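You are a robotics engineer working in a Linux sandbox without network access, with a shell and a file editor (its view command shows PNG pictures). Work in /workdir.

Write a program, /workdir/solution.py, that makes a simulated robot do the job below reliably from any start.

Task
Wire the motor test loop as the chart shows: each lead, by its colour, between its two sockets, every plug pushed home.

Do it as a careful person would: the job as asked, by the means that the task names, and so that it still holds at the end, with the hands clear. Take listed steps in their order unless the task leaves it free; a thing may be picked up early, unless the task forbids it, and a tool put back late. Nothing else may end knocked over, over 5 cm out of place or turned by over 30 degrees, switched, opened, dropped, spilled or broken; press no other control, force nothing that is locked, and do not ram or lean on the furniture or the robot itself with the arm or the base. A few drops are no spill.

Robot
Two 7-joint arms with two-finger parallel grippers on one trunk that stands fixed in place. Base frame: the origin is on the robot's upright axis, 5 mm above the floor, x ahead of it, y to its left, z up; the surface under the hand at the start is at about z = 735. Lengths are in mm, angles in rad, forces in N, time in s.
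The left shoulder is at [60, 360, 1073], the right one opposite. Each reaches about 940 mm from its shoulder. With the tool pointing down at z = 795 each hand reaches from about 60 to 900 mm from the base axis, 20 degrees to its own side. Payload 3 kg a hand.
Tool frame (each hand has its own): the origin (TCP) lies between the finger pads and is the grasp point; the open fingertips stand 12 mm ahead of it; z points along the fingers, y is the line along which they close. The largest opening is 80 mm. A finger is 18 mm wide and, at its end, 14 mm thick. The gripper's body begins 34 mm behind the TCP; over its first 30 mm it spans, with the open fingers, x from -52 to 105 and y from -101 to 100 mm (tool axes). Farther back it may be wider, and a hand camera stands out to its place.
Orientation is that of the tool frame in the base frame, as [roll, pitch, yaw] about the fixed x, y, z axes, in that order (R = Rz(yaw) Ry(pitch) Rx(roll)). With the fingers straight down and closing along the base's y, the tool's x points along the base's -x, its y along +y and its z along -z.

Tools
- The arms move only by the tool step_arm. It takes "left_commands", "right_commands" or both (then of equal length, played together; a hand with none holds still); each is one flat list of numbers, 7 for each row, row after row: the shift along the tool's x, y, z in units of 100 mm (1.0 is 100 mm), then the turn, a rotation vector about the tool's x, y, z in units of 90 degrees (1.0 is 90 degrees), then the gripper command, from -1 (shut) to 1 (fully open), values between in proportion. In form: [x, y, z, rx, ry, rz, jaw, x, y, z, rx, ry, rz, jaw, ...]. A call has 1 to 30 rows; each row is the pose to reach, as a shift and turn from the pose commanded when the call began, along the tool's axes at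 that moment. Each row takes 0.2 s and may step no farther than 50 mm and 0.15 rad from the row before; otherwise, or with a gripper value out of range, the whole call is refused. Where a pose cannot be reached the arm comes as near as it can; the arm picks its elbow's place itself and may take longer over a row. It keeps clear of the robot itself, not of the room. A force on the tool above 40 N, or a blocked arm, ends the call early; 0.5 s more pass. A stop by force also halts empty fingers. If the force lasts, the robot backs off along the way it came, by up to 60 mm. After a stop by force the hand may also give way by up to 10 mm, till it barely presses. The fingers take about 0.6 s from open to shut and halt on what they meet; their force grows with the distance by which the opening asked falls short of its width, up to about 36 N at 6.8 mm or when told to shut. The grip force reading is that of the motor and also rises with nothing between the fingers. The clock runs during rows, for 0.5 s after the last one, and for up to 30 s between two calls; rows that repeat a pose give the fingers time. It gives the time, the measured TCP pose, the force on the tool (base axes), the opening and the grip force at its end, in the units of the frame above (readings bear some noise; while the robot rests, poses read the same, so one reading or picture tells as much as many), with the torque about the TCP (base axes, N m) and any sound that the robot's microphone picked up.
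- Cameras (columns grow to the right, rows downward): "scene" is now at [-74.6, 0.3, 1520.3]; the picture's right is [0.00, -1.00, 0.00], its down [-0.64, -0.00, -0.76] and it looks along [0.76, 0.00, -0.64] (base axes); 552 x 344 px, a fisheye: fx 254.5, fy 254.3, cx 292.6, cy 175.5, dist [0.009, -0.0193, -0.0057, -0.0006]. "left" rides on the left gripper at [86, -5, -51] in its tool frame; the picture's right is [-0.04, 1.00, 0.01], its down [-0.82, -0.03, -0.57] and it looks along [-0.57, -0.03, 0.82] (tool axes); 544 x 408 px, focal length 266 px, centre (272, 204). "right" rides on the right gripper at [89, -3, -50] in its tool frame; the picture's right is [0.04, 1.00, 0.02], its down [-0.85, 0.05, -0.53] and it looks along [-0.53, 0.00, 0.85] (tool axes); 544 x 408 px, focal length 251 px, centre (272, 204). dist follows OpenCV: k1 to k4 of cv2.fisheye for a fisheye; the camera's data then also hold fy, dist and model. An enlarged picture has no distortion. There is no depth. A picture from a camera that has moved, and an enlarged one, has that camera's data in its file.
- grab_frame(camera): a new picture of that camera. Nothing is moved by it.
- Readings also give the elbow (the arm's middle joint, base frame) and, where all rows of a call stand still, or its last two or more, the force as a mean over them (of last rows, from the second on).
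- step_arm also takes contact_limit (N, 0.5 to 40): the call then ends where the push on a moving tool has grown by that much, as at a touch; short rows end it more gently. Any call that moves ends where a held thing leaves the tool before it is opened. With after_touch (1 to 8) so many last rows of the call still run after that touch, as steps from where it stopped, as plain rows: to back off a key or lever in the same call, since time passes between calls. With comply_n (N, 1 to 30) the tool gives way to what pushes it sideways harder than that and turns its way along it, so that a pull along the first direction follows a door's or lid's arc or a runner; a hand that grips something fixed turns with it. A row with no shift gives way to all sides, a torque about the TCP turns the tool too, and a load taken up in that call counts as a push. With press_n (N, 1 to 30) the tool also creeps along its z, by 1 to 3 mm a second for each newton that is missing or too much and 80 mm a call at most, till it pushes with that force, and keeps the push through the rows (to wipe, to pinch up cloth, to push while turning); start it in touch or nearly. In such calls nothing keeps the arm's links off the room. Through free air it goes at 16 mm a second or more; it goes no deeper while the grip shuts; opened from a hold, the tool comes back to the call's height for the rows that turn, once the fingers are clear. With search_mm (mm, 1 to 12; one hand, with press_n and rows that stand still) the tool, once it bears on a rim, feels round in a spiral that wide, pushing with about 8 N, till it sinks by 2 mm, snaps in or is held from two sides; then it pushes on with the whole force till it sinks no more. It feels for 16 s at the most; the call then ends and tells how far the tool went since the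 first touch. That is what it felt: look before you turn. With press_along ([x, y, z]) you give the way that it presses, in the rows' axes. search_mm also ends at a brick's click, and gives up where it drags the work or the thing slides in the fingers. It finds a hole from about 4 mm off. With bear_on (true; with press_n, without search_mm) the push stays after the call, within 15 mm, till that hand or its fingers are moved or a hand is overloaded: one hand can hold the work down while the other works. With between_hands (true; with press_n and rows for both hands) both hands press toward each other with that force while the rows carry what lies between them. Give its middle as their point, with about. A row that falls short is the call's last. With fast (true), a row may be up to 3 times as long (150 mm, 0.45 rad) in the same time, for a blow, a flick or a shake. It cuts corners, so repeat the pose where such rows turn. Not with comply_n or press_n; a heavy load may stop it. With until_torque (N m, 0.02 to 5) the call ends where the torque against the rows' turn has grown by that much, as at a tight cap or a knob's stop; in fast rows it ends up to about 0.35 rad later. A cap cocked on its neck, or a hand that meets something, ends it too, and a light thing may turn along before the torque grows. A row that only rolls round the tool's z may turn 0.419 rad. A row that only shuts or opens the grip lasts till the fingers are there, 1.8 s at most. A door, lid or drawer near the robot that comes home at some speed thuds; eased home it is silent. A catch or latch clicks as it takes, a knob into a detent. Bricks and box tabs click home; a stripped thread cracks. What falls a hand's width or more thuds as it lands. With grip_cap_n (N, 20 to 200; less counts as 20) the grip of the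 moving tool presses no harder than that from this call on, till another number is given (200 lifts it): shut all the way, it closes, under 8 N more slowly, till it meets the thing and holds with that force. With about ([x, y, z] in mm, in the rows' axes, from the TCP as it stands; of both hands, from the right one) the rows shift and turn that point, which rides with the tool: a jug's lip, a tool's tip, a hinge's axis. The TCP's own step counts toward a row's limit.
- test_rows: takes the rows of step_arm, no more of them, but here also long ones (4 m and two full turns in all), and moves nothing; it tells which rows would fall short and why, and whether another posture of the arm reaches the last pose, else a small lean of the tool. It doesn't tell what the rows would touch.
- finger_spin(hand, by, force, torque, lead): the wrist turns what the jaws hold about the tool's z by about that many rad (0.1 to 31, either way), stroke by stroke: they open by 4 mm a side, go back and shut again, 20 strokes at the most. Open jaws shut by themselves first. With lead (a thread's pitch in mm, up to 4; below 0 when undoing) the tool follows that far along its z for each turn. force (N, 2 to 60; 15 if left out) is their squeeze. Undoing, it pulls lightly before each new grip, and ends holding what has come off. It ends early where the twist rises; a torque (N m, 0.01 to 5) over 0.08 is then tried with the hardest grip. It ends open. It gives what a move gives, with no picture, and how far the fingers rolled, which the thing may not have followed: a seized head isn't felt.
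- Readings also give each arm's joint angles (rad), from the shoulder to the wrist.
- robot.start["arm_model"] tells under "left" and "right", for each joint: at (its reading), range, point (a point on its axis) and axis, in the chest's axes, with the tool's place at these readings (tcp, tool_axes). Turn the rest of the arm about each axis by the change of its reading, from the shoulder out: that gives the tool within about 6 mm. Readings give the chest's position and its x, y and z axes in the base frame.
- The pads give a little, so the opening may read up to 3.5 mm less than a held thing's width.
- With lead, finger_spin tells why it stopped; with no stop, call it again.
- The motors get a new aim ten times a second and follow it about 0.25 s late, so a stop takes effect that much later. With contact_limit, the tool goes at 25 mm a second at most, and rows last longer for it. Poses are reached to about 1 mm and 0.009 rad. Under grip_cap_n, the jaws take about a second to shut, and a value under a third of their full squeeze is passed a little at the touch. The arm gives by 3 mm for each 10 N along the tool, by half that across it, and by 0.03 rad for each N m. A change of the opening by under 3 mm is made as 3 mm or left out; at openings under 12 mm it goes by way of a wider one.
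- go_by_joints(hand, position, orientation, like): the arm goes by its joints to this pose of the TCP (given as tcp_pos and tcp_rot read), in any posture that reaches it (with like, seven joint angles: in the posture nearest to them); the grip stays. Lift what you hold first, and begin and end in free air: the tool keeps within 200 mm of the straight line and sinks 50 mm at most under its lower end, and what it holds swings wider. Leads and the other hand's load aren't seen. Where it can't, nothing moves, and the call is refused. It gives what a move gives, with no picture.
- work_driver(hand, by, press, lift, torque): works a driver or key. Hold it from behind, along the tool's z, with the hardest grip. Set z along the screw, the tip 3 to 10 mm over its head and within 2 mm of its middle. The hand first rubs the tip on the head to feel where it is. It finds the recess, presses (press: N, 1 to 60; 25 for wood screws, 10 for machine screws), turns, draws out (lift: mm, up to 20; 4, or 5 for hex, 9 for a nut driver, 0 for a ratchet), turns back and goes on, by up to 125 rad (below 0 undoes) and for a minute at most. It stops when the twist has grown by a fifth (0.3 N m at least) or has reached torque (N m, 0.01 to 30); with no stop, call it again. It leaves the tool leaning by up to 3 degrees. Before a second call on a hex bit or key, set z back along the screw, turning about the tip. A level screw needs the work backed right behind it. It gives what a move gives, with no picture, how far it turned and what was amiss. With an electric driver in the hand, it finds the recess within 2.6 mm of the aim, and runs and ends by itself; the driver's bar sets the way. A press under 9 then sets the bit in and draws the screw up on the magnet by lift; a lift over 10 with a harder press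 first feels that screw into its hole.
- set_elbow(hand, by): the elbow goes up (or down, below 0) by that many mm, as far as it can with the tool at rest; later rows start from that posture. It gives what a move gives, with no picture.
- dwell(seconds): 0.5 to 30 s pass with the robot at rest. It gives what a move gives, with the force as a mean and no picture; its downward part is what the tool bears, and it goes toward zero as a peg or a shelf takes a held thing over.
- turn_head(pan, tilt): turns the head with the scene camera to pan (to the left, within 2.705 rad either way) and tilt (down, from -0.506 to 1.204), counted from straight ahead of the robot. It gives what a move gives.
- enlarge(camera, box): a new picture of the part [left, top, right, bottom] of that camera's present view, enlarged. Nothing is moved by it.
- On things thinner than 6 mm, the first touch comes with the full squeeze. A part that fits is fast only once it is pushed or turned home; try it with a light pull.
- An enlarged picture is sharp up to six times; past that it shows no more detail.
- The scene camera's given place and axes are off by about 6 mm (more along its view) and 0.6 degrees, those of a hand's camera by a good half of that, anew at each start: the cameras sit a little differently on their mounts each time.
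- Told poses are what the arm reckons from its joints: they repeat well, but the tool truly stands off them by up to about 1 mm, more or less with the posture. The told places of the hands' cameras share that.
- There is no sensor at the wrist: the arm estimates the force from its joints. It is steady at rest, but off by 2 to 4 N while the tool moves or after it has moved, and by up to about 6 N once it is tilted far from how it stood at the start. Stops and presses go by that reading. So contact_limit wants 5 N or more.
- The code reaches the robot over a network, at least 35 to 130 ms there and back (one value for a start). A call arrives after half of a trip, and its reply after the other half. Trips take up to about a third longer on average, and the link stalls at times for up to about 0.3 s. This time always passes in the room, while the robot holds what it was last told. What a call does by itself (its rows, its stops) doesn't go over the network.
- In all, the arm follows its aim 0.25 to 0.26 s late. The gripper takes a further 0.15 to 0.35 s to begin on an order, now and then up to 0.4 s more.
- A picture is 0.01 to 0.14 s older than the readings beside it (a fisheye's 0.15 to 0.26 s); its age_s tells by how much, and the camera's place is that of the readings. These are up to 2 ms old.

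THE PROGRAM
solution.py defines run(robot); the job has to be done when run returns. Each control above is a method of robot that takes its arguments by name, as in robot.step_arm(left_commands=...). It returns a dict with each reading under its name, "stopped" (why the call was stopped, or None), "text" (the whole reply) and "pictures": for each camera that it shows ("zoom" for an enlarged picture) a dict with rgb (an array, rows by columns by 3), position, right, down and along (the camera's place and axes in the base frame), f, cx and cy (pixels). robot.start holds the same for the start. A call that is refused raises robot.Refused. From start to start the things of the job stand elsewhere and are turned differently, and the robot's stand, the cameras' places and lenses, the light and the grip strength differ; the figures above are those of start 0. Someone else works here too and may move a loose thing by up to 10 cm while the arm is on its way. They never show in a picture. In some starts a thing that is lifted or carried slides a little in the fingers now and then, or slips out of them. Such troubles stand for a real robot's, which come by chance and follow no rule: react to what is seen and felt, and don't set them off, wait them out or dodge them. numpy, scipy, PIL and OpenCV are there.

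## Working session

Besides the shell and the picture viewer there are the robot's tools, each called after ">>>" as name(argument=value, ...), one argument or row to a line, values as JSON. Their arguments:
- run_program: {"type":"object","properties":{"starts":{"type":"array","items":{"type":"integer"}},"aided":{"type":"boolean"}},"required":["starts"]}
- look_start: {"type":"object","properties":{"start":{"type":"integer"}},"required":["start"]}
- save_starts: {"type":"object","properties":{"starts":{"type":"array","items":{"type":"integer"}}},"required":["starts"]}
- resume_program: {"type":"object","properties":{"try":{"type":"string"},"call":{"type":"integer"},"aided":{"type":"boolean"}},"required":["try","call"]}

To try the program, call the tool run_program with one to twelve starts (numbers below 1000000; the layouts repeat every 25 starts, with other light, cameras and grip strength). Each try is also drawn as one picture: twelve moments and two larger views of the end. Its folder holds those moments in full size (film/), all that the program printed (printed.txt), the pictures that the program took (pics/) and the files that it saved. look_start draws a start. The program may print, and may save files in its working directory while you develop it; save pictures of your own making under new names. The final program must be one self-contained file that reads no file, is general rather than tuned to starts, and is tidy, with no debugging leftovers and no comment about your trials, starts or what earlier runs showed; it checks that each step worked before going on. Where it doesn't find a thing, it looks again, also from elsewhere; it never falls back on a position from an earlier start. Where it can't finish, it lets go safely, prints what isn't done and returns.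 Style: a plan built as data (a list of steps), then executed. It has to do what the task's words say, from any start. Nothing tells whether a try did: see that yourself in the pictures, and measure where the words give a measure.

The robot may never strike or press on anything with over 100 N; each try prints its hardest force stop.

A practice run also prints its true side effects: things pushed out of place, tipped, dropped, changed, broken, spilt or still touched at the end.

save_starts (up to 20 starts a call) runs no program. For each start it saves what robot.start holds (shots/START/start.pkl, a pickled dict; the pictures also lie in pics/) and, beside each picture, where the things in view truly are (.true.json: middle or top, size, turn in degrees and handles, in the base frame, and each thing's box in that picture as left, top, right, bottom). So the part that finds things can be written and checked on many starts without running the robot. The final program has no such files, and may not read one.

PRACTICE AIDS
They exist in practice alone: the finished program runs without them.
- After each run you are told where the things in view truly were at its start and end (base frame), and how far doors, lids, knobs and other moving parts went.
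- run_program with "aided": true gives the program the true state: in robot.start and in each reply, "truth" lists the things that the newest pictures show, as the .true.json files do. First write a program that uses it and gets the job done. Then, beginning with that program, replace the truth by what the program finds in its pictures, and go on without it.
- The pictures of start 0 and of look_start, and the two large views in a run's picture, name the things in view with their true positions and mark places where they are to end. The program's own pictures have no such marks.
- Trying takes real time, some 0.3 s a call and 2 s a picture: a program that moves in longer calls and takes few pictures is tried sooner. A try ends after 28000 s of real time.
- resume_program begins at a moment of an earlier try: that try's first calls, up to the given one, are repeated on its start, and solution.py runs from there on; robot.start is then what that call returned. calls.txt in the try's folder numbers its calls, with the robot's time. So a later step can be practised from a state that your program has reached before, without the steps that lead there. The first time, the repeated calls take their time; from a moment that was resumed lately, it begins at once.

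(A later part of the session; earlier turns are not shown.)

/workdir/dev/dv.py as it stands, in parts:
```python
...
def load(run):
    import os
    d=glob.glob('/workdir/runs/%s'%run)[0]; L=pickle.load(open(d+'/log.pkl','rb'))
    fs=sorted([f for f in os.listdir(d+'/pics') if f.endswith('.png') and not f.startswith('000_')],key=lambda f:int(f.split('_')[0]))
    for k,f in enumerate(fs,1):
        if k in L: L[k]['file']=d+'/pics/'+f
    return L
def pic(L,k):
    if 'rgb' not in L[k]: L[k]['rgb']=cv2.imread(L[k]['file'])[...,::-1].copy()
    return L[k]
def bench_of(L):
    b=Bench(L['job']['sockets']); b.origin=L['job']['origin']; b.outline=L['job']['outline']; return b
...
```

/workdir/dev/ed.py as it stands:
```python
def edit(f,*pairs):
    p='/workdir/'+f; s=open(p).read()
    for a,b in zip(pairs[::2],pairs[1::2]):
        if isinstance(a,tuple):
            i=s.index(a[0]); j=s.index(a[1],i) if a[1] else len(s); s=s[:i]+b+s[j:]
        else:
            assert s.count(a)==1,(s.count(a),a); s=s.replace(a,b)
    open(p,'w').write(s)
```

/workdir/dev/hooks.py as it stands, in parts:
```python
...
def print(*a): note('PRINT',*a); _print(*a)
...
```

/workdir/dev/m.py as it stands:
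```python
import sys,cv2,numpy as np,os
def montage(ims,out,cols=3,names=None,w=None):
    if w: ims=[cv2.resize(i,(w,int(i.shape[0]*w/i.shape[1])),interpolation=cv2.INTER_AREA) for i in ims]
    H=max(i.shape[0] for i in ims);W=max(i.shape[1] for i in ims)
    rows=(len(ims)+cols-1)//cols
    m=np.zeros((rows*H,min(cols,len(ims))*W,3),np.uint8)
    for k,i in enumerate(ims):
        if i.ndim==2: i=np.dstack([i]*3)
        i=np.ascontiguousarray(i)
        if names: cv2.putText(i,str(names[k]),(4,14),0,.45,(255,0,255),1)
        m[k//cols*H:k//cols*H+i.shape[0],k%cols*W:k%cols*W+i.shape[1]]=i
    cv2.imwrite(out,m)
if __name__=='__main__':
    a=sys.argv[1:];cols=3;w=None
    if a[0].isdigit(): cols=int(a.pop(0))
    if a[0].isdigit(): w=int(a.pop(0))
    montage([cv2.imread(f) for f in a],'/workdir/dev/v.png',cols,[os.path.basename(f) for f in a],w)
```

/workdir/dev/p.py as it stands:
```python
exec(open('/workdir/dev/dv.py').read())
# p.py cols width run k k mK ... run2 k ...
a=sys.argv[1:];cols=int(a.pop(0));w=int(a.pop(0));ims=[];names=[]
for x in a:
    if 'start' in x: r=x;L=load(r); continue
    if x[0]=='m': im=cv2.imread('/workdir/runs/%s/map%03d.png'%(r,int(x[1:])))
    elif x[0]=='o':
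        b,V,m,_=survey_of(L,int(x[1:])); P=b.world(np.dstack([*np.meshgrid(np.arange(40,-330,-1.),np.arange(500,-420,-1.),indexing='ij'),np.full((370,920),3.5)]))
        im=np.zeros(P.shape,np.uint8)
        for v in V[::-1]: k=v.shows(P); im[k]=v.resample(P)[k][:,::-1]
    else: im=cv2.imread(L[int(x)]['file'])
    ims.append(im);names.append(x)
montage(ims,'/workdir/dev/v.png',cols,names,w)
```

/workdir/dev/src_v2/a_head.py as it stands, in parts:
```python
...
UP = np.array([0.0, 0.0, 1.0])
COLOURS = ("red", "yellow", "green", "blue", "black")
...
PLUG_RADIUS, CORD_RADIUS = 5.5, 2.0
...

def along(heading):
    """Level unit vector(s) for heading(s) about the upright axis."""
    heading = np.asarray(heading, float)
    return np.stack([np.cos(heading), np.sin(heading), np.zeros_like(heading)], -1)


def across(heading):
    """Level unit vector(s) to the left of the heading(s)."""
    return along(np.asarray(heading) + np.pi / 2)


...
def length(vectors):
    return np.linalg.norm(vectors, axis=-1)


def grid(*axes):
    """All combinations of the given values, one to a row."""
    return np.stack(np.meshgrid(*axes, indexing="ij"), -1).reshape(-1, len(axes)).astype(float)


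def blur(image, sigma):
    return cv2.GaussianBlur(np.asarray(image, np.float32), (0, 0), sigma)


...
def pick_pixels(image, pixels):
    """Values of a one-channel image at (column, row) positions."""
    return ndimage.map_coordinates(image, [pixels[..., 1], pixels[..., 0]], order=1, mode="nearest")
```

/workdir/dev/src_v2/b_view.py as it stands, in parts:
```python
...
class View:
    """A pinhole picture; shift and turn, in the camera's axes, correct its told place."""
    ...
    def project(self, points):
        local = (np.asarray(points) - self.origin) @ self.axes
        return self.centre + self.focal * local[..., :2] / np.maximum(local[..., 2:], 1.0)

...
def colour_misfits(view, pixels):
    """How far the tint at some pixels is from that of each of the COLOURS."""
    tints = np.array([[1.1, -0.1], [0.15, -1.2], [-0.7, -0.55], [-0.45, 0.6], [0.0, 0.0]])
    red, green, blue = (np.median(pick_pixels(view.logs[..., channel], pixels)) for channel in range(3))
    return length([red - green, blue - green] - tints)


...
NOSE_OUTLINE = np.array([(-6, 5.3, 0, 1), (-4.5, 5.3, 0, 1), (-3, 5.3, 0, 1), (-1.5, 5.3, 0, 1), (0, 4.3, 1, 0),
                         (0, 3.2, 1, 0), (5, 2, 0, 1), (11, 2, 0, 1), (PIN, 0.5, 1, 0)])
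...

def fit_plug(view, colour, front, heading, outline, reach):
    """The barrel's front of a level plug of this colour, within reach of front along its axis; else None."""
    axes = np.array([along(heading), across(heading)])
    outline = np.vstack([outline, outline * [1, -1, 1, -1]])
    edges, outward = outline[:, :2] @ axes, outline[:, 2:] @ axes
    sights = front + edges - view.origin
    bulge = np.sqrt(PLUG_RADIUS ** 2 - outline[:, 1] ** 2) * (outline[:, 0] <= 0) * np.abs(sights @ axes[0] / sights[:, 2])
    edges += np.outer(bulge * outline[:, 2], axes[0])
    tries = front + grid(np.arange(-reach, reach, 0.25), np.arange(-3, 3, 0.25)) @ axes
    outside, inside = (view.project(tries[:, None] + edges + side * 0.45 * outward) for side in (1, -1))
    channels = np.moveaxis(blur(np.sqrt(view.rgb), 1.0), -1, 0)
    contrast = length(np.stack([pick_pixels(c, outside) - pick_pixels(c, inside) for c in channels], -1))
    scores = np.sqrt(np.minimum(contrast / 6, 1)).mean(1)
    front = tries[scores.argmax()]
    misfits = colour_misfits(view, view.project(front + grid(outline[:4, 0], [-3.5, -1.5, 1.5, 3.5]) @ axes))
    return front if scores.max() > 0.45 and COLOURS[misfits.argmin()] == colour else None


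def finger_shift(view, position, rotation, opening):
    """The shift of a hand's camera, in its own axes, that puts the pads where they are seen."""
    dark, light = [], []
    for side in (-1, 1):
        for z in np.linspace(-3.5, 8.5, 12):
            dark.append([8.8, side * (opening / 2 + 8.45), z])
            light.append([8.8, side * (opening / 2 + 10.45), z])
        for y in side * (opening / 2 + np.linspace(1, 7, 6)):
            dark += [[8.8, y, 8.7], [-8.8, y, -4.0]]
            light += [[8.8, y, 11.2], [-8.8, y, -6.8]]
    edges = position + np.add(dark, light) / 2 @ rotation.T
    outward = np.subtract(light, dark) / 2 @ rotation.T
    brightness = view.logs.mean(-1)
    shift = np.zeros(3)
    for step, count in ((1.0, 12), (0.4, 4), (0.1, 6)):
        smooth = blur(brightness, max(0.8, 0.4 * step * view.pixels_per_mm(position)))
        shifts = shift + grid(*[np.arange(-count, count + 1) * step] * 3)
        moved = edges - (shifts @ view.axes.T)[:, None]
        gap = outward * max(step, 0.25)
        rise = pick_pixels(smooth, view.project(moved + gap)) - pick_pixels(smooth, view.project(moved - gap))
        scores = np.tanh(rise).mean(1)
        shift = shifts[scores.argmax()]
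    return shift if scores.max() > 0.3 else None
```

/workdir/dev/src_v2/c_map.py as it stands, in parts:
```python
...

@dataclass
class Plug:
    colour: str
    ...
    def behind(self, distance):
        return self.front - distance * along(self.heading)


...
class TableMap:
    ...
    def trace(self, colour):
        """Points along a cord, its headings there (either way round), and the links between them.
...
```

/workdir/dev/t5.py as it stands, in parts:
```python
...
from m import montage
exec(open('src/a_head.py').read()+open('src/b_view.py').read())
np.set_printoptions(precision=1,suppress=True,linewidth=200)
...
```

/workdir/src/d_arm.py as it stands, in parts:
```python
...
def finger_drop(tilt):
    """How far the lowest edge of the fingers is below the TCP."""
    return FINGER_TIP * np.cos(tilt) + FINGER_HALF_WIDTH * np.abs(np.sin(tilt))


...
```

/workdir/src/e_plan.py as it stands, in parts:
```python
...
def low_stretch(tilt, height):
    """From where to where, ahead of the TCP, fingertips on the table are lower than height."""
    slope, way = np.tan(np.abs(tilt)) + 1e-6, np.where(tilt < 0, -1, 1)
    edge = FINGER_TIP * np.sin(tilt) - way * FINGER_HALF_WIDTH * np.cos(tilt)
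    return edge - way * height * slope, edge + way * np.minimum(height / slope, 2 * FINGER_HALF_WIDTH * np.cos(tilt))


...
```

```bash
cd /workdir && grep -n "yellow" runs/031_start6/trace.txt | head -3; awk '$1>=420' runs/031_start6/trace.txt | grep -v -E "took rise|do p" | cut -c1-190 | head -50
```

```text
1: 11   14 [('red', [1, 3]), ('yellow', [2, 7]), ('green', [6, 9]), ('blue', [5, 8]), ('black', [0, 4])]
69:366  732 == p87 yellow R at [-250, -205] lead -81 hand -81 tilt 30 op 22 front 19 cost 0.0/0.4 -> socket 7 top [-103, -210] land [-215, 0] 42
71:369  736    do p88 yellow R at [-250, -205] lead -80 hand -80 tilt 30 op 22 front 19 cost 0.0/0.4 -> socket 7 top [-103, -200] land [-215, 0] 42
420  842 PRINT yellow lead: seen from close by, it cannot be taken there; trying again
427  847 == p106 yellow L at [-268, -9] lead 56 hand 56 tilt 0 op 15 front 57 cost 0.0/3.4 -> lay [-237, 20] 80
427  847    saw [([-243, 27], 37, 0.72)] [[-244, 28, 7, 76]]
451  882 == p110 yellow L at [-248, -29] lead 74 hand 74 tilt 0 op 15 front 83 cost 0.3/4.1 -> lay [-174, 7] 60
451  882    saw [] [[-237, 18, 5, 90]]
475  920 == p114 yellow L at [-213, -49] lead 51 hand 51 tilt 0 op 15 front 82 cost 0.3/3.9 -> lay [-239, 68] 100
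475  920    saw [] [[-179, -15, 5, 90]]
499  957 == p118 yellow L at [-233, 0] lead 86 hand 86 tilt 0 op 15 front 80 cost 0.3/4.0 -> lay [-186, 19] 60
499  957    saw [] [[-227, 48, 5, 90]]
523  993 == p122 yellow L at [-223, -37] lead 55 hand 55 tilt 0 op 15 front 79 cost 0.3/3.9 -> lay [-239, 80] 100
523  993    saw [] [[-190, 0, 5, 90]]
547 1031 == p126 yellow L at [-231, 14] lead 90 hand 90 tilt 0 op 15 front 82 cost 0.3/4.1 -> lay [-215, 20] 100
547 1031    saw [] [[-229, 64, 5, 90]]
571 1066 == p130 yellow L at [-214, -48] lead 63 hand 63 tilt 0 op 15 front 80 cost 0.3/3.9 -> lay [-239, 80] 100
571 1066    saw [] [[-185, -4, 5, 90]]
595 1105 == p134 yellow L at [-231, 14] lead 91 hand 91 tilt 0 op 15 front 76 cost 0.2/3.9 -> lay [-215, 20] 100
595 1105    saw [] [[-229, 66, 5, 90]]
619 1140 == p138 yellow L at [-215, -40] lead 68 hand 68 tilt 0 op 15 front 87 cost 0.4/4.1 -> lay [-239, 92] 100
619 1140    saw [] [[-189, 6, 5, 90]]
643 1177 == p142 yellow L at [-231, 21] lead 90 hand 90 tilt 0 op 15 front 82 cost 0.3/4.1 -> lay [-215, 32] 100
643 1177    saw [] [[-227, 71, 5, 90]]
667 1217 == p146 yellow L at [-217, -41] lead 72 hand 72 tilt 0 op 15 front 86 cost 0.4/4.1 -> lay [-239, 92] 100
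667 1217    saw [] [[-194, 13, 5, 90]]
691 1253 == p150 yellow L at [-232, 31] lead 90 hand 90 tilt 0 op 15 front 78 cost 0.3/4.0 -> lay [-227, 32] 100
691 1253    saw [] [[-229, 77, 5, 90]]
715 1290 == p154 yellow L at [-236, -31] lead 68 hand 68 tilt 0 op 15 front 86 cost 0.4/4.1 -> lay [-237, 104] 80
715 1290    saw [] [[-211, 14, 5, 90]]
739 1328 == p158 yellow L at [-250, 42] lead 70 hand 45 tilt 0 op 25 front 68 cost 0.4/4.2 -> lay [-237, 200] 80
739 1328    saw [] [[-237, 80, 5, 90]]
763 1367 == p162 yellow L at [-243, 136] lead 113 hand 113 tilt 0 op 15 front 75 cost 0.2/3.9 -> lay [-239, 200] 100
763 1367    saw [] [[-271, 171, 5, 90]]
787 1401 == p166 yellow L at [-228, 141] lead 102 hand 102 tilt 0 op 15 front 68 cost 0.1/3.7 -> lay [-239, 212] 100
787 1401    saw [] [[-249, 178, 5, 90]]
811 1435 == p170 yellow L at [-229, 139] lead 103 hand 103 tilt 0 op 15 front 85 cost 0.4/4.1 -> lay [-239, 200] 100
811 1435    saw [] [[-250, 182, 5, 90]]
835 1471 == p174 yellow L at [-225, 127] lead 102 hand 102 tilt 0 op 15 front 80 cost 0.3/4.0 -> lay [-239, 200] 100
835 1471    saw [] [[-246, 171, 5, 90]]
859 1506 == p178 yellow L at [-226, 132] lead 103 hand 103 tilt 0 op 15 front 79 cost 0.3/4.0 -> lay [-239, 200] 100
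859 1506    saw [] [[-249, 176, 5, 90]]
883 1539 == p182 yellow L at [-228, 142] lead 102 hand 102 tilt 0 op 15 front 66 cost 0.1/3.7 -> lay [-239, 212] 100
883 1539    saw [] [[-249, 179, 5, 90]]
907 1574 == p186 yellow L at [-229, 145] lead 103 hand 103 tilt 0 op 15 front 70 cost 0.1/3.8 -> lay [-239, 200] 100
907 1574    saw [] [[-250, 184, 5, 90]]
931 1608 == p190 yellow L at [-228, 142] lead 102 hand 102 tilt 0 op 15 front 80 cost 0.3/4.0 -> lay [-239, 200] 100
931 1608    saw [] [[-249, 183, 5, 90]]
955 1642 == p194 yellow L at [-229, 140] lead 103 hand 103 tilt 0 op 15 front 70 cost 0.1/3.8 -> lay [-239, 200] 100
955 1642    saw [] [[-259, 163, 5, 90]]
979 1675 == p198 yellow L at [-229, 139] lead 103 hand 103 tilt 0 op 15 front 71 cost 0.2/3.8 -> lay [-239, 200] 100
979 1675    saw [] [[-259, 165, 5, 90]]
1003 1709 == p202 yellow L at [-228, 135] lead 106 hand 106 tilt 0 op 15 front 72 cost 0.2/3.9 -> lay [-239, 200] 100
```

```bash
cd /workdir && grep -E "insert|PRINT|do p.*green|push|reply" runs/031_start18/trace.txt | cut -c1-240 | head -44
```

```text
 67   91    do p24 green R at [-75, -248] lead -115 hand -140 tilt -15 op 25 front 69 cost 0.9/4.5 -> lay [-170, -319] -120
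 91  125    do p28 green R at [-161, -314] lead -113 hand -113 tilt 30 op 22 front 19 cost 0.0/0.8 -> socket 6 top [-103, -280] land [-195, -300] -42
107  174    insert p30 True nose -1.2 [[-7.3, 0.4, 0.0]]
109  180    push True [[6.2, -0.3, -0.2], [6.1, -0.4, -0.3]]
123  192    do p35 green R at [-196, -259] lead -22 hand -60 tilt 30 op 40 front 19 cost 2.1/2.1 -> socket 9
144  247    insert p37 False nose 3.7 [[-14.2, 0.0, 0.1], [-10.1, -5.4, -1.2], [-10.4, -5.5, -0.3], [-10.3, -5.2, 1.5], [-10.0, -5.2, 3.1], [-9.6, -5.7, 4.6], [-9.7, -5.6, -3.6], [-9.7, -5.5, -4.9]]
152  274    insert p38 False nose -1.5 [[-15.5, 0.4, 4.7], [-13.7, 3.2, 9.9]]
160  300    insert p39 False nose -2.5 [[-14.4, 0.5, -5.1], [-12.7, 3.6, 0.4]]
162  305 PRINT green lead: the plug does not go in; trying again
180  326    do p43 green R at [-171, -308] lead -55 hand -55 tilt 30 op 22 front 19 cost 0.0/0.0 -> socket 9
195  364    insert p45 False nose -4.3 [[-17.6, -0.8, 1.1], [-17.4, -2.7, 6.9]]
203  391    insert p46 False nose -2.0 [[-15.4, -0.5, 4.0], [-15.1, -3.1, 9.5]]
206  395 PRINT green lead: the plug does not sit well in the fingers; trying again
224  416    do p51 green R at [-185, -303] lead -52 hand -52 tilt 44 op 22 front 19 cost 1.4/1.4 -> socket 9
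239  456    insert p53 False nose -0.8 [[-13.9, 0.2, -0.0], [-13.6, -2.6, 5.1]]
247  482    insert p54 False nose -1.0 [[-13.6, -0.2, 4.9], [-13.3, 5.6, 6.1]]
261  524    insert p55 False nose -1.2 [[-13.8, -0.0, -4.8], [-10.4, 0.6, -11.8], [-10.2, 0.4, -10.8], [-9.6, 0.4, -8.9], [-9.0, 0.6, -7.2], [-8.2, 0.5, -5.8], [-9.3, 0.2, -7.9], [-9.7, 0.3, -8.1]]
263  528 PRINT green lead: the plug does not go in; trying again
281  550    do p59 green R at [-197, -290] lead -40 hand -40 tilt 30 op 22 front 19 cost 0.8/0.8 -> socket 9
296  591    insert p61 False nose -4.5 [[-17.7, -0.4, 0.4], [-17.4, 5.4, 2.5]]
304  617    insert p62 False nose -5.0 [[-18.0, -0.3, 4.8], [-17.9, -3.3, 10.3]]
318  658    insert p63 False nose -2.0 [[-14.8, 0.5, -5.2], [-10.8, 0.0, -12.2], [-10.8, 0.1, -12.2], [-10.8, 0.2, -12.2], [-10.8, 0.2, -12.2], [-10.8, 0.2, -12.2], [-10.0, 1.7, -19.3], [-9.4, 1.7, -20.8]]
320  663 PRINT green lead: the plug does not go in; trying again
338  687    do p67 green R at [-209, -279] lead -40 hand -40 tilt 44 op 22 front 19 cost 1.4/1.4 -> socket 9
353  728    insert p69 False nose -1.2 [[-13.8, 0.3, -0.2], [-13.3, 5.8, 2.5]]
361  755    insert p70 False nose -1.7 [[-13.8, 0.3, 4.1], [-13.5, 5.2, 7.0]]
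375  797    insert p71 False nose -1.5 [[-13.3, 0.2, -4.2], [-12.1, 5.6, -5.0], [-12.4, 5.6, -2.7], [-12.2, 5.7, -1.2], [-12.2, 5.7, 0.4], [-11.8, 5.8, 1.8], [-12.1, 6.5, -4.4], [-12.1, 6.6, -6.1]]
377  801 PRINT green lead: the plug does not go in; trying again
395  823    do p75 green R at [-62, -230] lead 3 hand 3 tilt 44 op 22 front 19 cost 0.6/0.6 -> socket 9
410  862    insert p77 False nose -1.5 [[-14.7, 0.4, -0.4], [-13.1, 6.1, -0.2]]
418  889    insert p78 False nose -1.7 [[-13.1, -0.2, 4.2], [-12.8, 4.9, 6.9]]
426  916    insert p79 False nose -2.2 [[-13.2, -0.9, -4.0], [-12.7, -2.6, 1.1]]
428  920 PRINT green lead: the plug does not go in; trying again
446  943    do p83 green R at [-64, -220] lead 8 hand 28 tilt 30 op 28 front 19 cost 1.6/1.6 -> socket 9
462  981    insert p85 True nose -2.5 [[-16.3, 0.1, -0.2], [-8.3, 1.2, 0.5], [-7.9, 1.4, 0.0]]
464  987    push True [[6.3, -0.5, -0.8], [6.2, -0.5, -0.9]]
494 1051    insert p92 True nose -1.2 [[-6.5, 0.3, -0.1]]
496 1057    push True [[8.9, -0.0, 0.5], [8.7, 0.0, 0.5]]
548 1135    insert p103 True nose -1.5 [[-6.2, -0.1, 0.5]]
550 1140    push True [[6.3, 0.1, -1.2], [6.2, 0.2, -1.2]]
581 1224    insert p110 True nose 1.7 [[-9.9, -0.5, -0.1], [-4.2, 0.8, 1.4]]
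583 1230    push True [[11.3, -0.5, -0.7], [11.0, -0.4, -0.7]]
612 1284    insert p117 True nose -0.8 [[-13.4, 0.2, 0.4], [-4.6, 0.5, 0.7]]
614 1289    push True [[4.6, -0.7, -0.6], [4.6, -0.7, -0.8]]
```

```bash
cd /workdir && python3 dev/p.py 4 400 031_start18 35 37 43 45 51 53 59 61 67 69 75 77 && cp dev/v.png dev/v2.png; python3 dev/p.py 2 800 031_start6 o126 m126 o166 m166 103 m103
```

```text
(no output)
```

View /workdir/dev/v2.png

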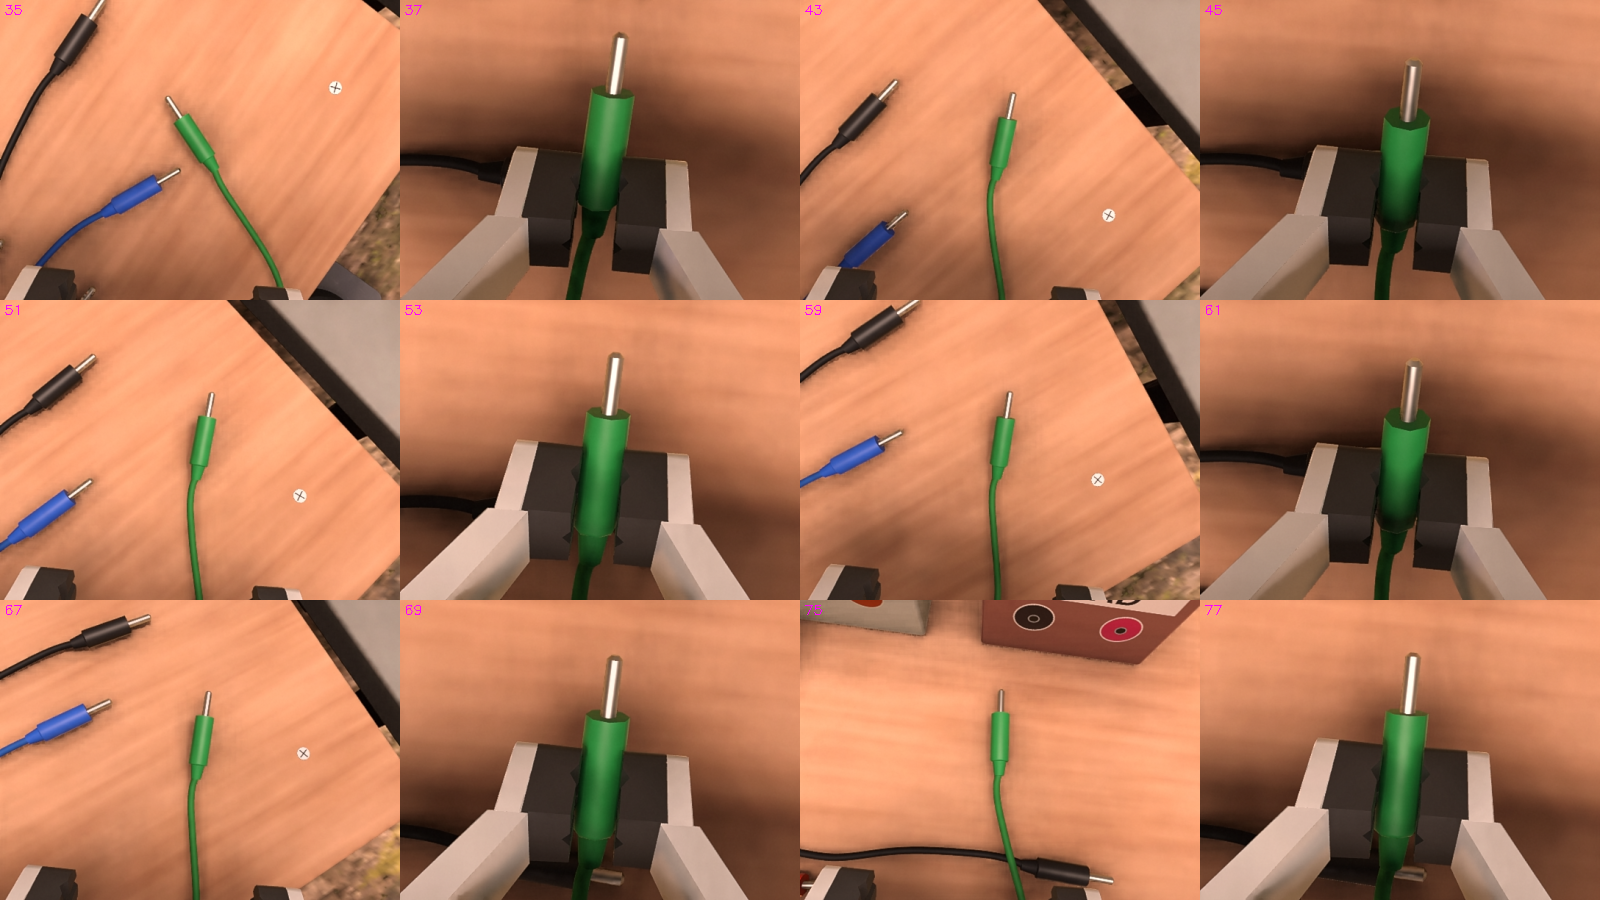

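View /workdir/dev/v.png

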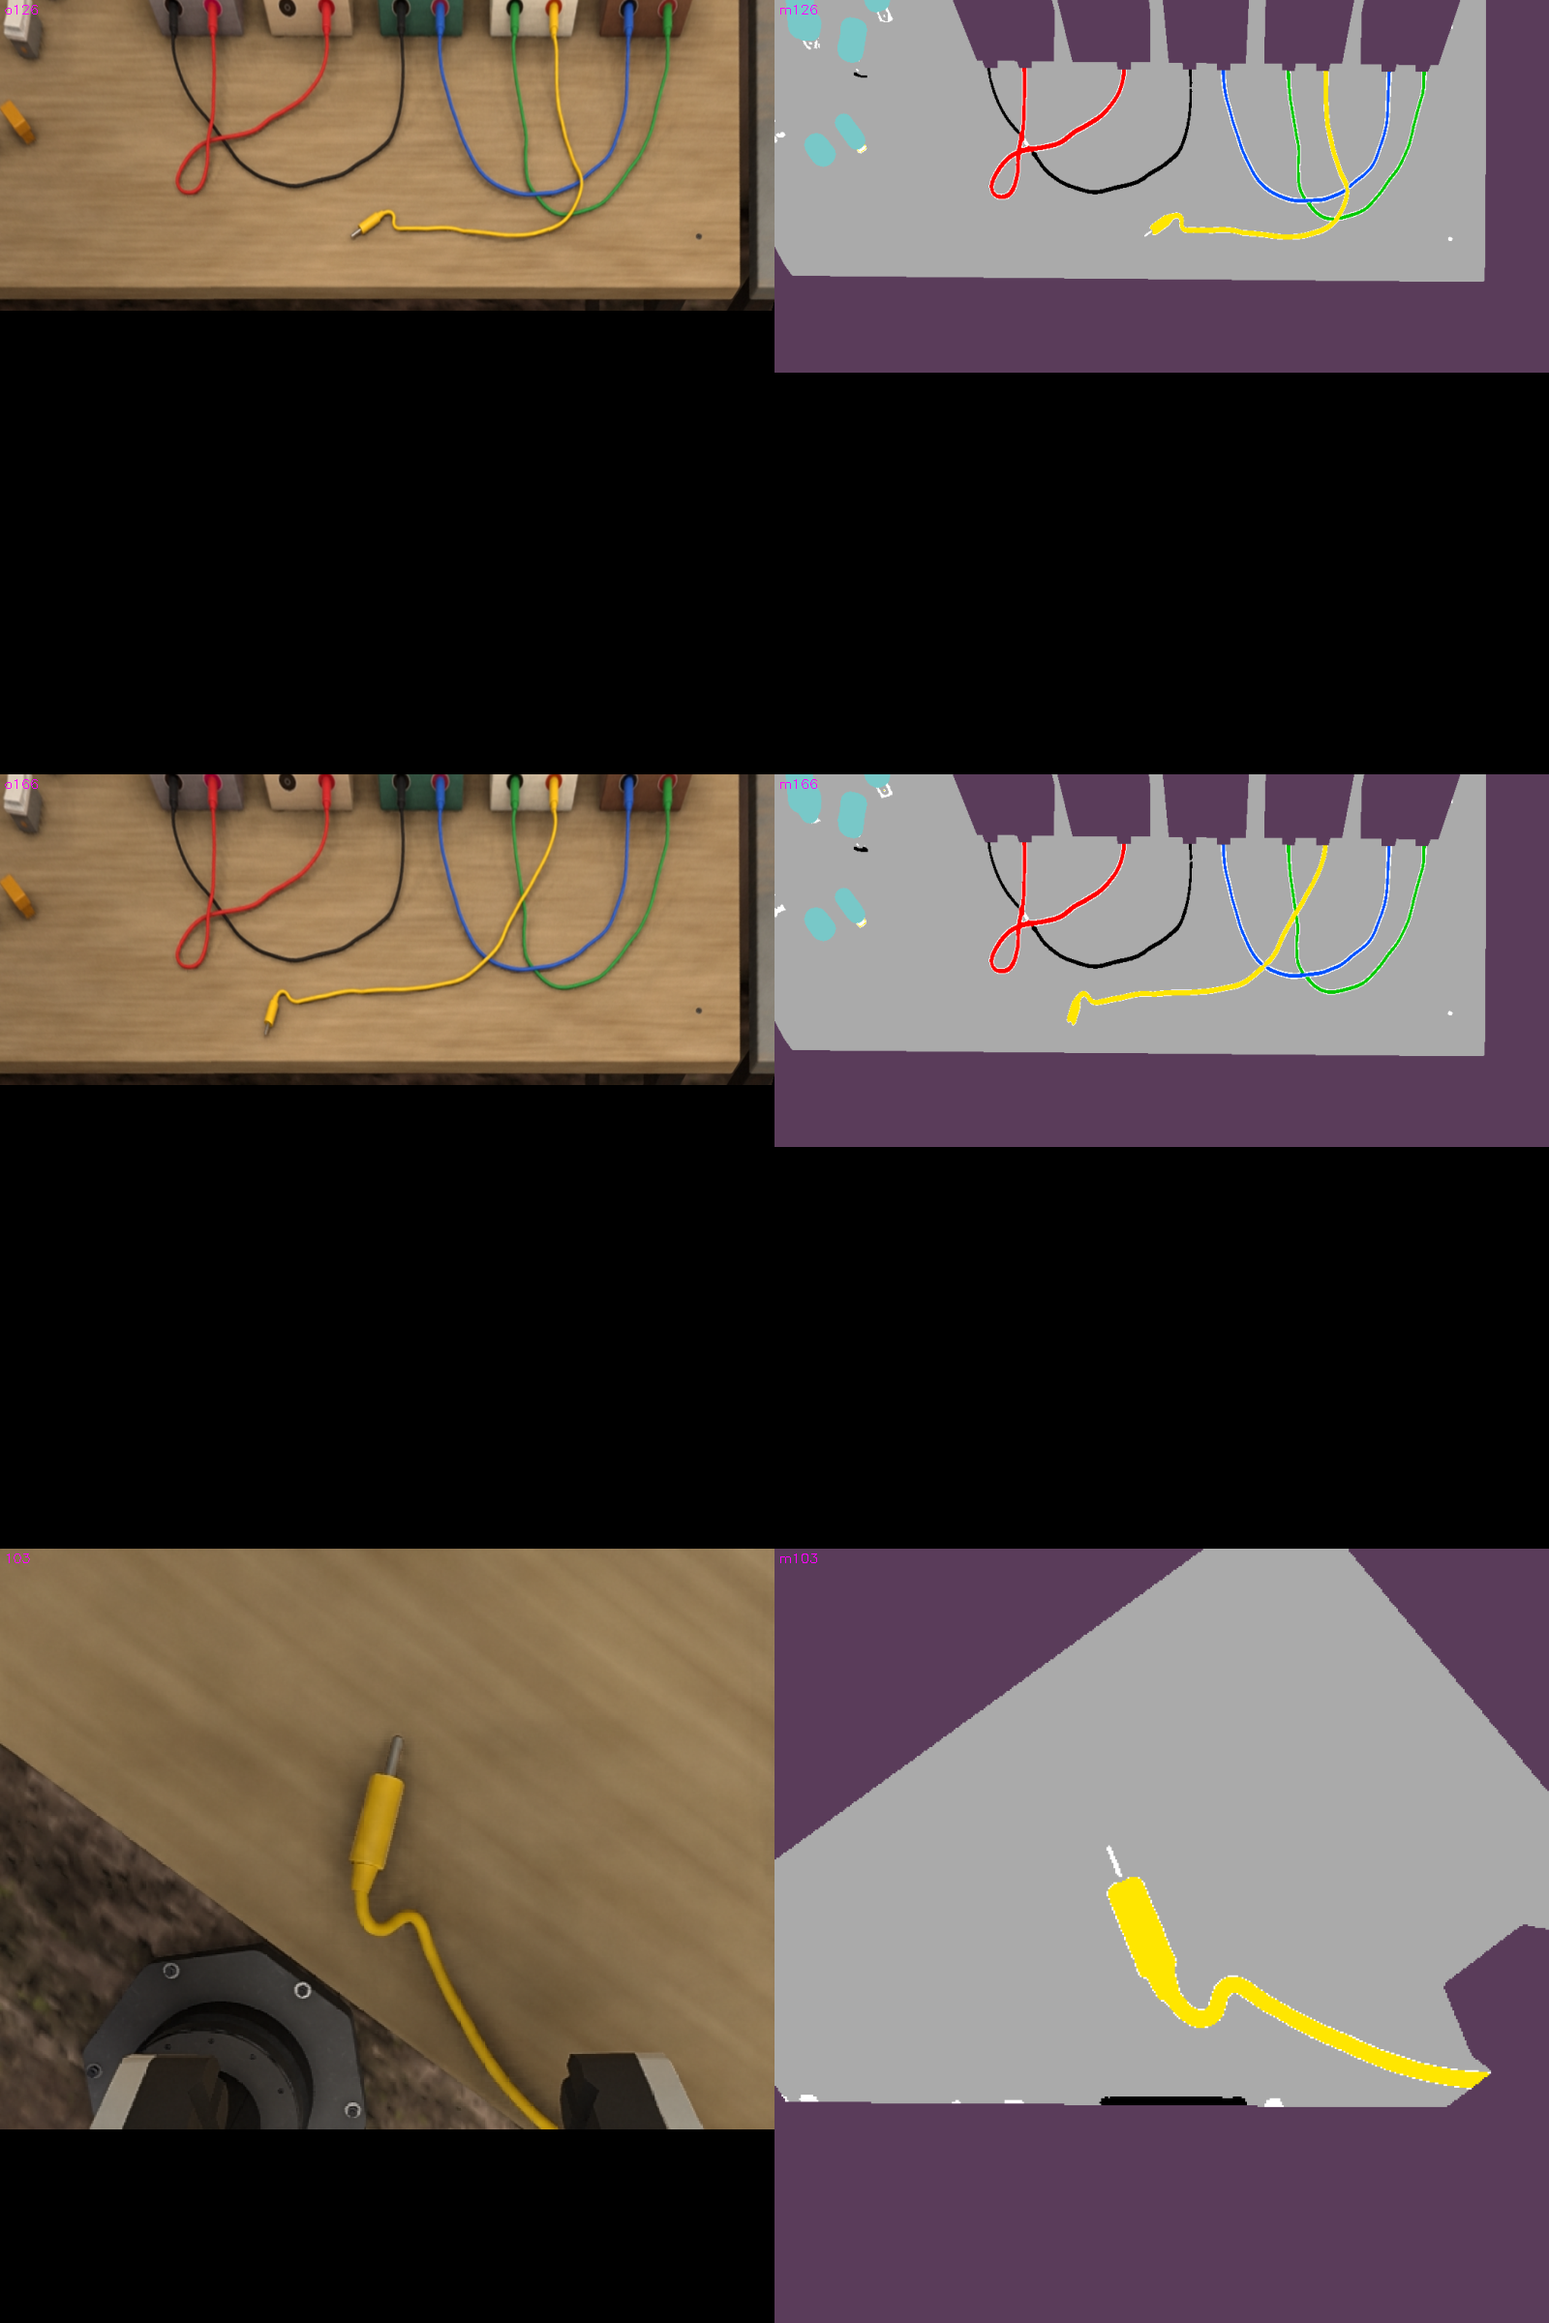

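```bash
cd /workdir && cat dev/dv.py; grep "took" runs/031_start18/trace.txt | head -12; python3 - <<'E'
exec(open('/workdir/dev/dv.py').read())
import glob
for r in sorted(glob.glob('/workdir/runs/031_*'))+sorted(glob.glob('/workdir/runs/022_start[58]'))+sorted(glob.glob('/workdir/runs/020_*')):
    r=r.split('/')[-1];L=load(r);out=[];last=-9
    for k in sorted(k for k in L if isinstance(k,int)):
        p=L[k]
        if p['ctx']=='plug_in' and p['truth']:
            t=[o for o in p['truth'] if o['name'].endswith('plug') and np.linalg.norm(np.array(o['centre'])-p['pose'][0])<30]
            if t and k>last+1: out.append('%d:%s%d'%(k,t[0]['name'][0],t[0]['tilt'])); 
            if t: last=k
    g=[l.split()[-1] for l in open('/workdir/runs/%s/trace.txt'%r) if 'took' in l]
    print(r,g[1],' '.join(out))
print(t)
E
```

```text
import sys,pickle,time,glob;sys.path.insert(0,'/workdir/dev')
from m import montage
for f in sorted(glob.glob('/workdir/src/*.py')): exec(compile(open(f).read(),f,'exec'))
np.set_printoptions(precision=1,suppress=True,linewidth=200)
PAL=np.array([(0,0,255),(0,230,255),(0,200,0),(255,80,0),(0,0,0),(170,170,170),(255,255,255),(90,60,90)],np.uint8)
def draw(m,plugs=(),k=1):
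    im=PAL[m.labels].copy(); im[m.bulky]=(200,200,120)
    im=cv2.resize(im,None,fx=k,fy=k,interpolation=cv2.INTER_NEAREST)
    for p in plugs:
        a,b=[tuple(int(v*k) for v in m.indices(m.seen_at(q))[::-1]) for q in(p.behind(28),p.behind(-14))]
        cv2.arrowedLine(im,a,b,(255,0,255),1,tipLength=.2)
    return np.ascontiguousarray(im[::-1,::-1])
def load(run):
    import os
    d=glob.glob('/workdir/runs/%s'%run)[0]; L=pickle.load(open(d+'/log.pkl','rb'))
    fs=sorted([f for f in os.listdir(d+'/pics') if f.endswith('.png') and not f.startswith('000_')],key=lambda f:int(f.split('_')[0]))
    for k,f in enumerate(fs,1):
        if k in L: L[k]['file']=d+'/pics/'+f
    return L
def pic(L,k):
    if 'rgb' not in L[k]: L[k]['rgb']=cv2.imread(L[k]['file'])[...,::-1].copy()
    return L[k]
def bench_of(L):
    b=Bench(L['job']['sockets']); b.origin=L['job']['origin']; b.outline=L['job']['outline']; return b
def survey_of(L,k):
    b=bench_of(L); V=[View(pic(L,i),*L['job']['head']) for i in(k-2,k-1,k)]; seated=L['seated',k]
    plug=grid([-BARREL-CONE,0],[-7,7],[-7,7])@b.axes
    return b,V,TableMap(b,V,b.world(grid([-420,75],[-460,580],[0])),1.0,3.5,[b.sockets[s]+plug for s in seated]),seated
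 73  101    took rise 0.3 op 2.0 grip 29
 97  134    took rise 0.1 op 9.2 grip 29
129  202    took rise 0.1 op 8.8 grip 29
186  336    took rise 0.1 op 9.2 grip 29
230  426    took rise 0.0 op 9.2 grip 29
287  561    took rise -0.1 op 9.2 grip 29
344  698    took rise -0.1 op 9.2 grip 29
401  833    took rise 0.4 op 9.2 grip 29
452  953    took rise 0.0 op 9.2 grip 29
484 1012    took rise -0.1 op 8.5 grip 30
516 1083    took rise 0.0 op 2.4 grip 29
540 1121    took rise 0.0 op 8.8 grip 29
031_start10 45 56:b90 63:b90 70:g90 77:g89 85:r90 91:r90 99:y90 105:y91 113:b90 119:b91
031_start11 43 29:g88 36:g91 43:b91 50:b90 57:r91 64:r90 72:y90 79:y90 89:b90 96:b90
031_start13 24 25:g90 37:g90 44:r90 50:r91 61:b88 68:b90 75:b90 86:b90 94:y90 101:y90
031_start14 27 25:b91 32:b90 51:g94 58:g90 69:r90 80:r90 88:y90 94:y88 106:b90 113:b89
031_start16 43 26:b91 33:b86 44:g91 51:g91 66:r90 73:r89 81:r84 89:y90 95:y90 107:b90 113:b90
031_start18 29 29:g90 36:g90 44:g102 52:g101 60:g101 68:g101 76:g94 84:g94 91:b91 102:b87 109:r90 116:r87 123:y90 130:y90 141:b91 149:b90
031_start19 44 26:b90 33:b90 44:g87 51:g90 58:b90 65:b89 73:y88 80:y90 87:r91 93:r90
031_start6 24 25:g90 36:g90 47:b90 54:b90 61:r90 68:r89 75:b91 83:b90 90:y90
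022_start5 26 29:g93 40:g90 48:r90 54:r92 62:y92 68:y90 80:b90 86:b91 97:b90 105:b90
022_start8 40 57:g91 64:g78 78:g84 85:b91 92:b91 103:r85 110:r90 117:b90 124:b89 132:y93 138:y90
020_start1 31 25:b90 37:b91 45:g90 52:g90 63:r92 72:r92 83:b92 90:b87 98:y91 107:y90
020_start12 38 41:b91 50:b90 59:g90 67:g90 80:y91 87:y90 101:r90 108:r90 115:b91 122:b91
020_start15 31 57:b95 66:b90 75:g90 82:g90 90:r90 96:r89 104:y91 111:y92 122:b86 128:b90
020_start17 35 30:g90 39:g91 46:b91 53:b90 61:y90 68:y90 82:b90 93:b90 104:r90 111:r94
020_start2 42 26:r90 35:r90 47:b85 54:b90 62:y90 69:y90 79:g90 86:g91 93:b91 100:b89
020_start3 28 25:g91 33:g90 41:b90 50:b86 61:r89 68:r90 76:y90 87:y90 93:b90 100:b90
020_start4 26 28:b91 36:b90 45:r90 52:r90 58:g91 65:g90 73:y90 84:y90 90:b90 98:b90
020_start9 28 34:r90 48:r95 59:b90 66:b87 73:g90 81:g90 87:b91 95:b90 103:y90 110:y90
[{'name': 'yellow plug', 'centre': [709.0, -33.0, 781.0], 'size': [10.0, 10.0, 48.0], 'yaw': 99.0, 'tilt': 90, 'foot_top_z': [775.0, 787.0]}]
```

```bash
cd /workdir && python3 - <<'E'
exec(open('/workdir/dev/ed.py').read())
edit('src/b_view.py',
('def fit_plug','def finger_shift'),
'''def fit_plug(view, expected, outline, reach):
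    """The level plug that is seen within reach of the expected one, along its axis; else None."""
    outline = np.vstack([outline, outline * [1, -1, 1, -1]])
    channels = np.moveaxis(blur(np.sqrt(view.rgb), 1.0), -1, 0)
    fits = []
    for heading in expected.heading + np.radians(np.arange(-6, 6.1, 1.5)):
        axes = np.array([along(heading), across(heading)])
        edges, outward = outline[:, :2] @ axes, outline[:, 2:] @ axes
        sights = expected.front + edges - view.origin
        bulge = np.sqrt(PLUG_RADIUS ** 2 - outline[:, 1] ** 2) * np.abs(sights @ axes[0] / sights[:, 2])
        edges += np.outer(bulge * (outline[:, 0] <= 0) * outline[:, 2], axes[0])
        tries = expected.front + grid(np.arange(-reach, reach, 0.25), np.arange(-3, 3, 0.25)) @ axes
        outside, inside = (view.project(tries[:, None] + edges + side * 0.45 * outward) for side in (1, -1))
        contrast = length(np.stack([pick_pixels(c, outside) - pick_pixels(c, inside) for c in channels], -1))
        scores = np.sqrt(np.minimum(contrast / 6, 1)).mean(1)
        fits.append(Plug(expected.colour, tries[scores.argmax()], heading, scores.max()))
    plug = max(fits, key=lambda fit: fit.score)
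    patch = plug.behind(-outline[:4, None, :1]) + np.outer([-3.5, -1.5, 1.5, 3.5], across(plug.heading))
    colour = COLOURS[colour_misfits(view, view.project(patch)).argmin()]
    return plug if plug.score > 0.45 and colour == plug.colour else None


''')
s=open('src/c_map.py').read(); i=s.index('@dataclass\nclass Plug'); j=s.index('@dataclass\nclass Cord'); P=s[i:j]
open('src/c_map.py','w').write(s[:i]+s[j:])
edit('src/a_head.py','def along(heading)',P+'def along(heading)')
E
cat > dev/t10.py <<'E'
exec(open('/workdir/dev/dv.py').read())
from multiprocessing import Pool
def one(r):
    L=load(r);out=[];b=bench_of(L);last=-9
    for k in sorted(k for k in L if isinstance(k,int)):
        p=L[k]
        if p['ctx']=='plug_in' and L[k-1]['ctx']=='plug_in' and p['truth']:
            t=[o for o in p['truth'] if o['name'].endswith('plug') and np.linalg.norm(np.array(o['centre'])-p['pose'][0])<30]
            if not t: continue
            pos,R=p['pose']; tilt=np.arccos(-R[2,2]); f=pos+(19+np.mean(low_stretch(tilt,5.5)))*b.axes[0]-(finger_drop(tilt)-5.5)*UP
            g=fit_plug(View(pic(L,k),p['shift']),Plug(t[0]['name'].split()[0],f,b.heading),NOSE_OUTLINE,12)
            out.append('%d:%s%d '%(k,t[0]['name'][2],t[0]['tilt'])+('None' if g is None else '%.0f/%.1f/%.1f/%.0f'%((g.front-f)@b.axes[0],(g.front-f)@b.axes[1],(g.behind(-12)-f)@b.axes[1],np.degrees(g.heading-b.heading))))
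    return r+' '+' | '.join(out)
with Pool(8) as P:
    for l in P.map(one,[r.split('/')[-1] for a in sys.argv[1:] for r in sorted(glob.glob('/workdir/runs/'+a))]): print(l)
E
nproc; python3 dev/t10.py '031_*' '022_start[58]'
```

```text
2
031_start10 57:a90 2/-0.8/-0.8/0 | 64:a90 -1/0.3/0.2/0 | 71:e90 -0/0.8/0.4/-2 | 78:e89 -0/-1.0/-1.0/0 | 85:d90 1/0.8/0.7/0 | 92:d90 3/-0.1/-0.4/-2 | 99:l90 -1/-0.7/-0.7/0 | 106:l91 2/-0.2/-0.2/0 | 113:u90 4/1.0/1.0/0 | 120:u91 -1/-1.0/-1.0/0
031_start11 30:e88 -0/-0.5/-0.8/-2 | 37:e91 2/0.8/1.1/2 | 44:a91 7/-0.4/-0.8/-2 | 51:a90 -0/-0.0/0.0/0 | 58:d91 4/-0.1/-0.4/-2 | 65:d90 0/-0.0/-0.3/-2 | 72:l90 -0/-0.2/-0.2/0 | 79:l90 0/0.2/0.2/0 | 90:u90 1/0.2/0.2/0 | 97:u90 -0/-0.3/-0.3/0
031_start13 26:e90 6/-0.2/-0.5/-2 | 37:e90 1/0.0/0.3/2 | 44:d90 0/0.2/-0.1/-2 | 51:d91 1/0.3/0.6/2 | 62:a88 -1/-0.2/-0.6/-2 | 69:a90 -0/0.0/-0.3/-2 | 76:u90 -0/0.3/0.3/0 | 87:u90 1/0.2/-0.1/-2 | 94:l90 -0/0.7/1.1/2 | 101:l90 0/0.8/1.1/2
031_start14 26:a91 -1/-0.0/0.0/0 | 33:a90 -2/0.5/0.5/0 | 52:e94 -0/0.7/0.7/0 | 59:e90 1/-0.8/-0.8/0 | 70:d90 -2/0.4/1.0/3 | 81:d90 -0/-0.0/0.0/0 | 88:l90 -1/0.3/0.3/0 | 95:l88 0/-0.5/-0.8/-2 | 106:u90 1/-0.5/-0.5/0 | 113:u89 4/-1.1/-1.4/-2
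031_start16 27:a91 2/-0.1/-0.4/-2 | 34:a86 -2/0.2/0.5/2 | 45:e91 -0/-1.2/-1.6/-2 | 52:e91 -0/-0.5/-0.8/-2 | 67:d90 0/-0.3/-0.6/-2 | 74:d89 0/-0.2/-0.2/0 | 82:d84 -0/-0.2/-0.6/-2 | 89:l90 -0/-0.2/-0.2/0 | 96:l90 2/-0.4/0.2/3 | 107:u90 -0/-0.5/-0.8/-2 | 114:u90 0/-0.0/-0.3/-2
031_start18 30:e90 0/-0.3/-0.3/0 | 37:e90 3/-0.7/-1.3/-3 | 38:e113 -1/-0.3/0.0/2 | 39:e119 -1/-0.3/-0.3/0 | 45:e102 -4/-0.2/-0.5/-2 | 46:e103 -4/-0.4/-0.7/-2 | 47:e103 -5/-0.0/-0.0/0 | 53:e101 -1/-0.5/-0.8/-2 | 54:e103 -1/0.0/-0.3/-2 | 55:e106 -1/0.0/-0.0/0 | 61:e101 -4/-0.4/-0.7/-2 | 62:e102 -5/-0.7/-0.7/0 | 63:e103 -2/-0.2/-0.5/-2 | 69:e101 -1/-0.5/-0.8/-2 | 70:e103 -1/-0.5/-0.8/-2 | 71:e105 -1/-0.2/-0.3/0 | 77:e94 -2/-0.5/-0.5/0 | 78:e106 -2/-0.2/-0.5/-2 | 79:e109 -3/-0.4/-0.7/-2 | 85:e94 -1/0.2/0.5/2 | 92:a91 -12/-1.5/-2.8/-6 | 103:a87 -11/-0.9/-0.2/3 | 110:d90 3/-0.0/0.0/0 | 117:d87 -1/-0.7/-1.0/-2 | 124:l90 0/-0.2/0.1/2 | 131:l90 -1/-0.5/-0.8/-2 | 142:u90 -1/-0.2/-0.2/0 | 149:u90 -2/0.0/0.0/0
031_start19 27:a90 -1/0.2/0.2/0 | 34:a90 -0/-0.0/0.3/2 | 45:e87 -1/-0.2/-0.2/0 | 52:e90 -0/-0.5/-0.5/0 | 59:u90 -0/-0.7/-0.7/0 | 66:u89 1/0.3/0.3/0 | 73:l88 -1/0.8/0.8/0 | 80:l90 -0/-1.0/-1.3/-2 | 87:d91 2/0.2/0.3/0 | 94:d90 0/0.5/0.5/0
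031_start6 26:e90 0/0.5/0.8/2 | 37:e90 0/-0.2/-0.2/0 | 48:a90 0/1.5/1.5/0 | 55:a90 -12/-0.5/-1.7/-6 | 62:d90 0/-0.2/0.4/3 | 69:d89 -1/1.0/1.0/0 | 76:u91 -1/-0.8/-0.8/0 | 83:u90 1/1.0/1.0/0 | 90:l90 -1/-0.3/-0.3/0
022_start5 30:e93 -1/-0.0/-0.0/0 | 41:e90 0/-0.2/0.4/3 | 48:d90 0/0.5/1.5/4 | 55:d92 0/0.2/-0.1/-2 | 62:l92 -0/0.5/1.1/3 | 69:l90 0/-0.0/0.0/0 | 80:u90 0/-0.2/-0.2/0 | 87:u91 1/0.0/-0.0/0 | 98:a90 -0/0.3/-0.1/-2 | 105:a90 -11/0.1/1.4/6
022_start8 58:e91 -2/-0.5/-0.5/0 | 65:e78 -0/-0.7/-0.7/0 | 79:e84 1/-0.5/-0.5/0 | 86:a91 1/1.1/1.7/3 | 93:a90 -2/0.2/0.8/3 | 104:d85 -1/1.2/1.8/3 | 111:d90 0/1.0/2.0/4 | 118:u90 1/-1.0/-0.3/3 | 125:u89 -0/-0.8/-0.1/3 | 132:l93 1/1.3/2.2/4 | 139:l90 1/-0.7/-0.4/2
```

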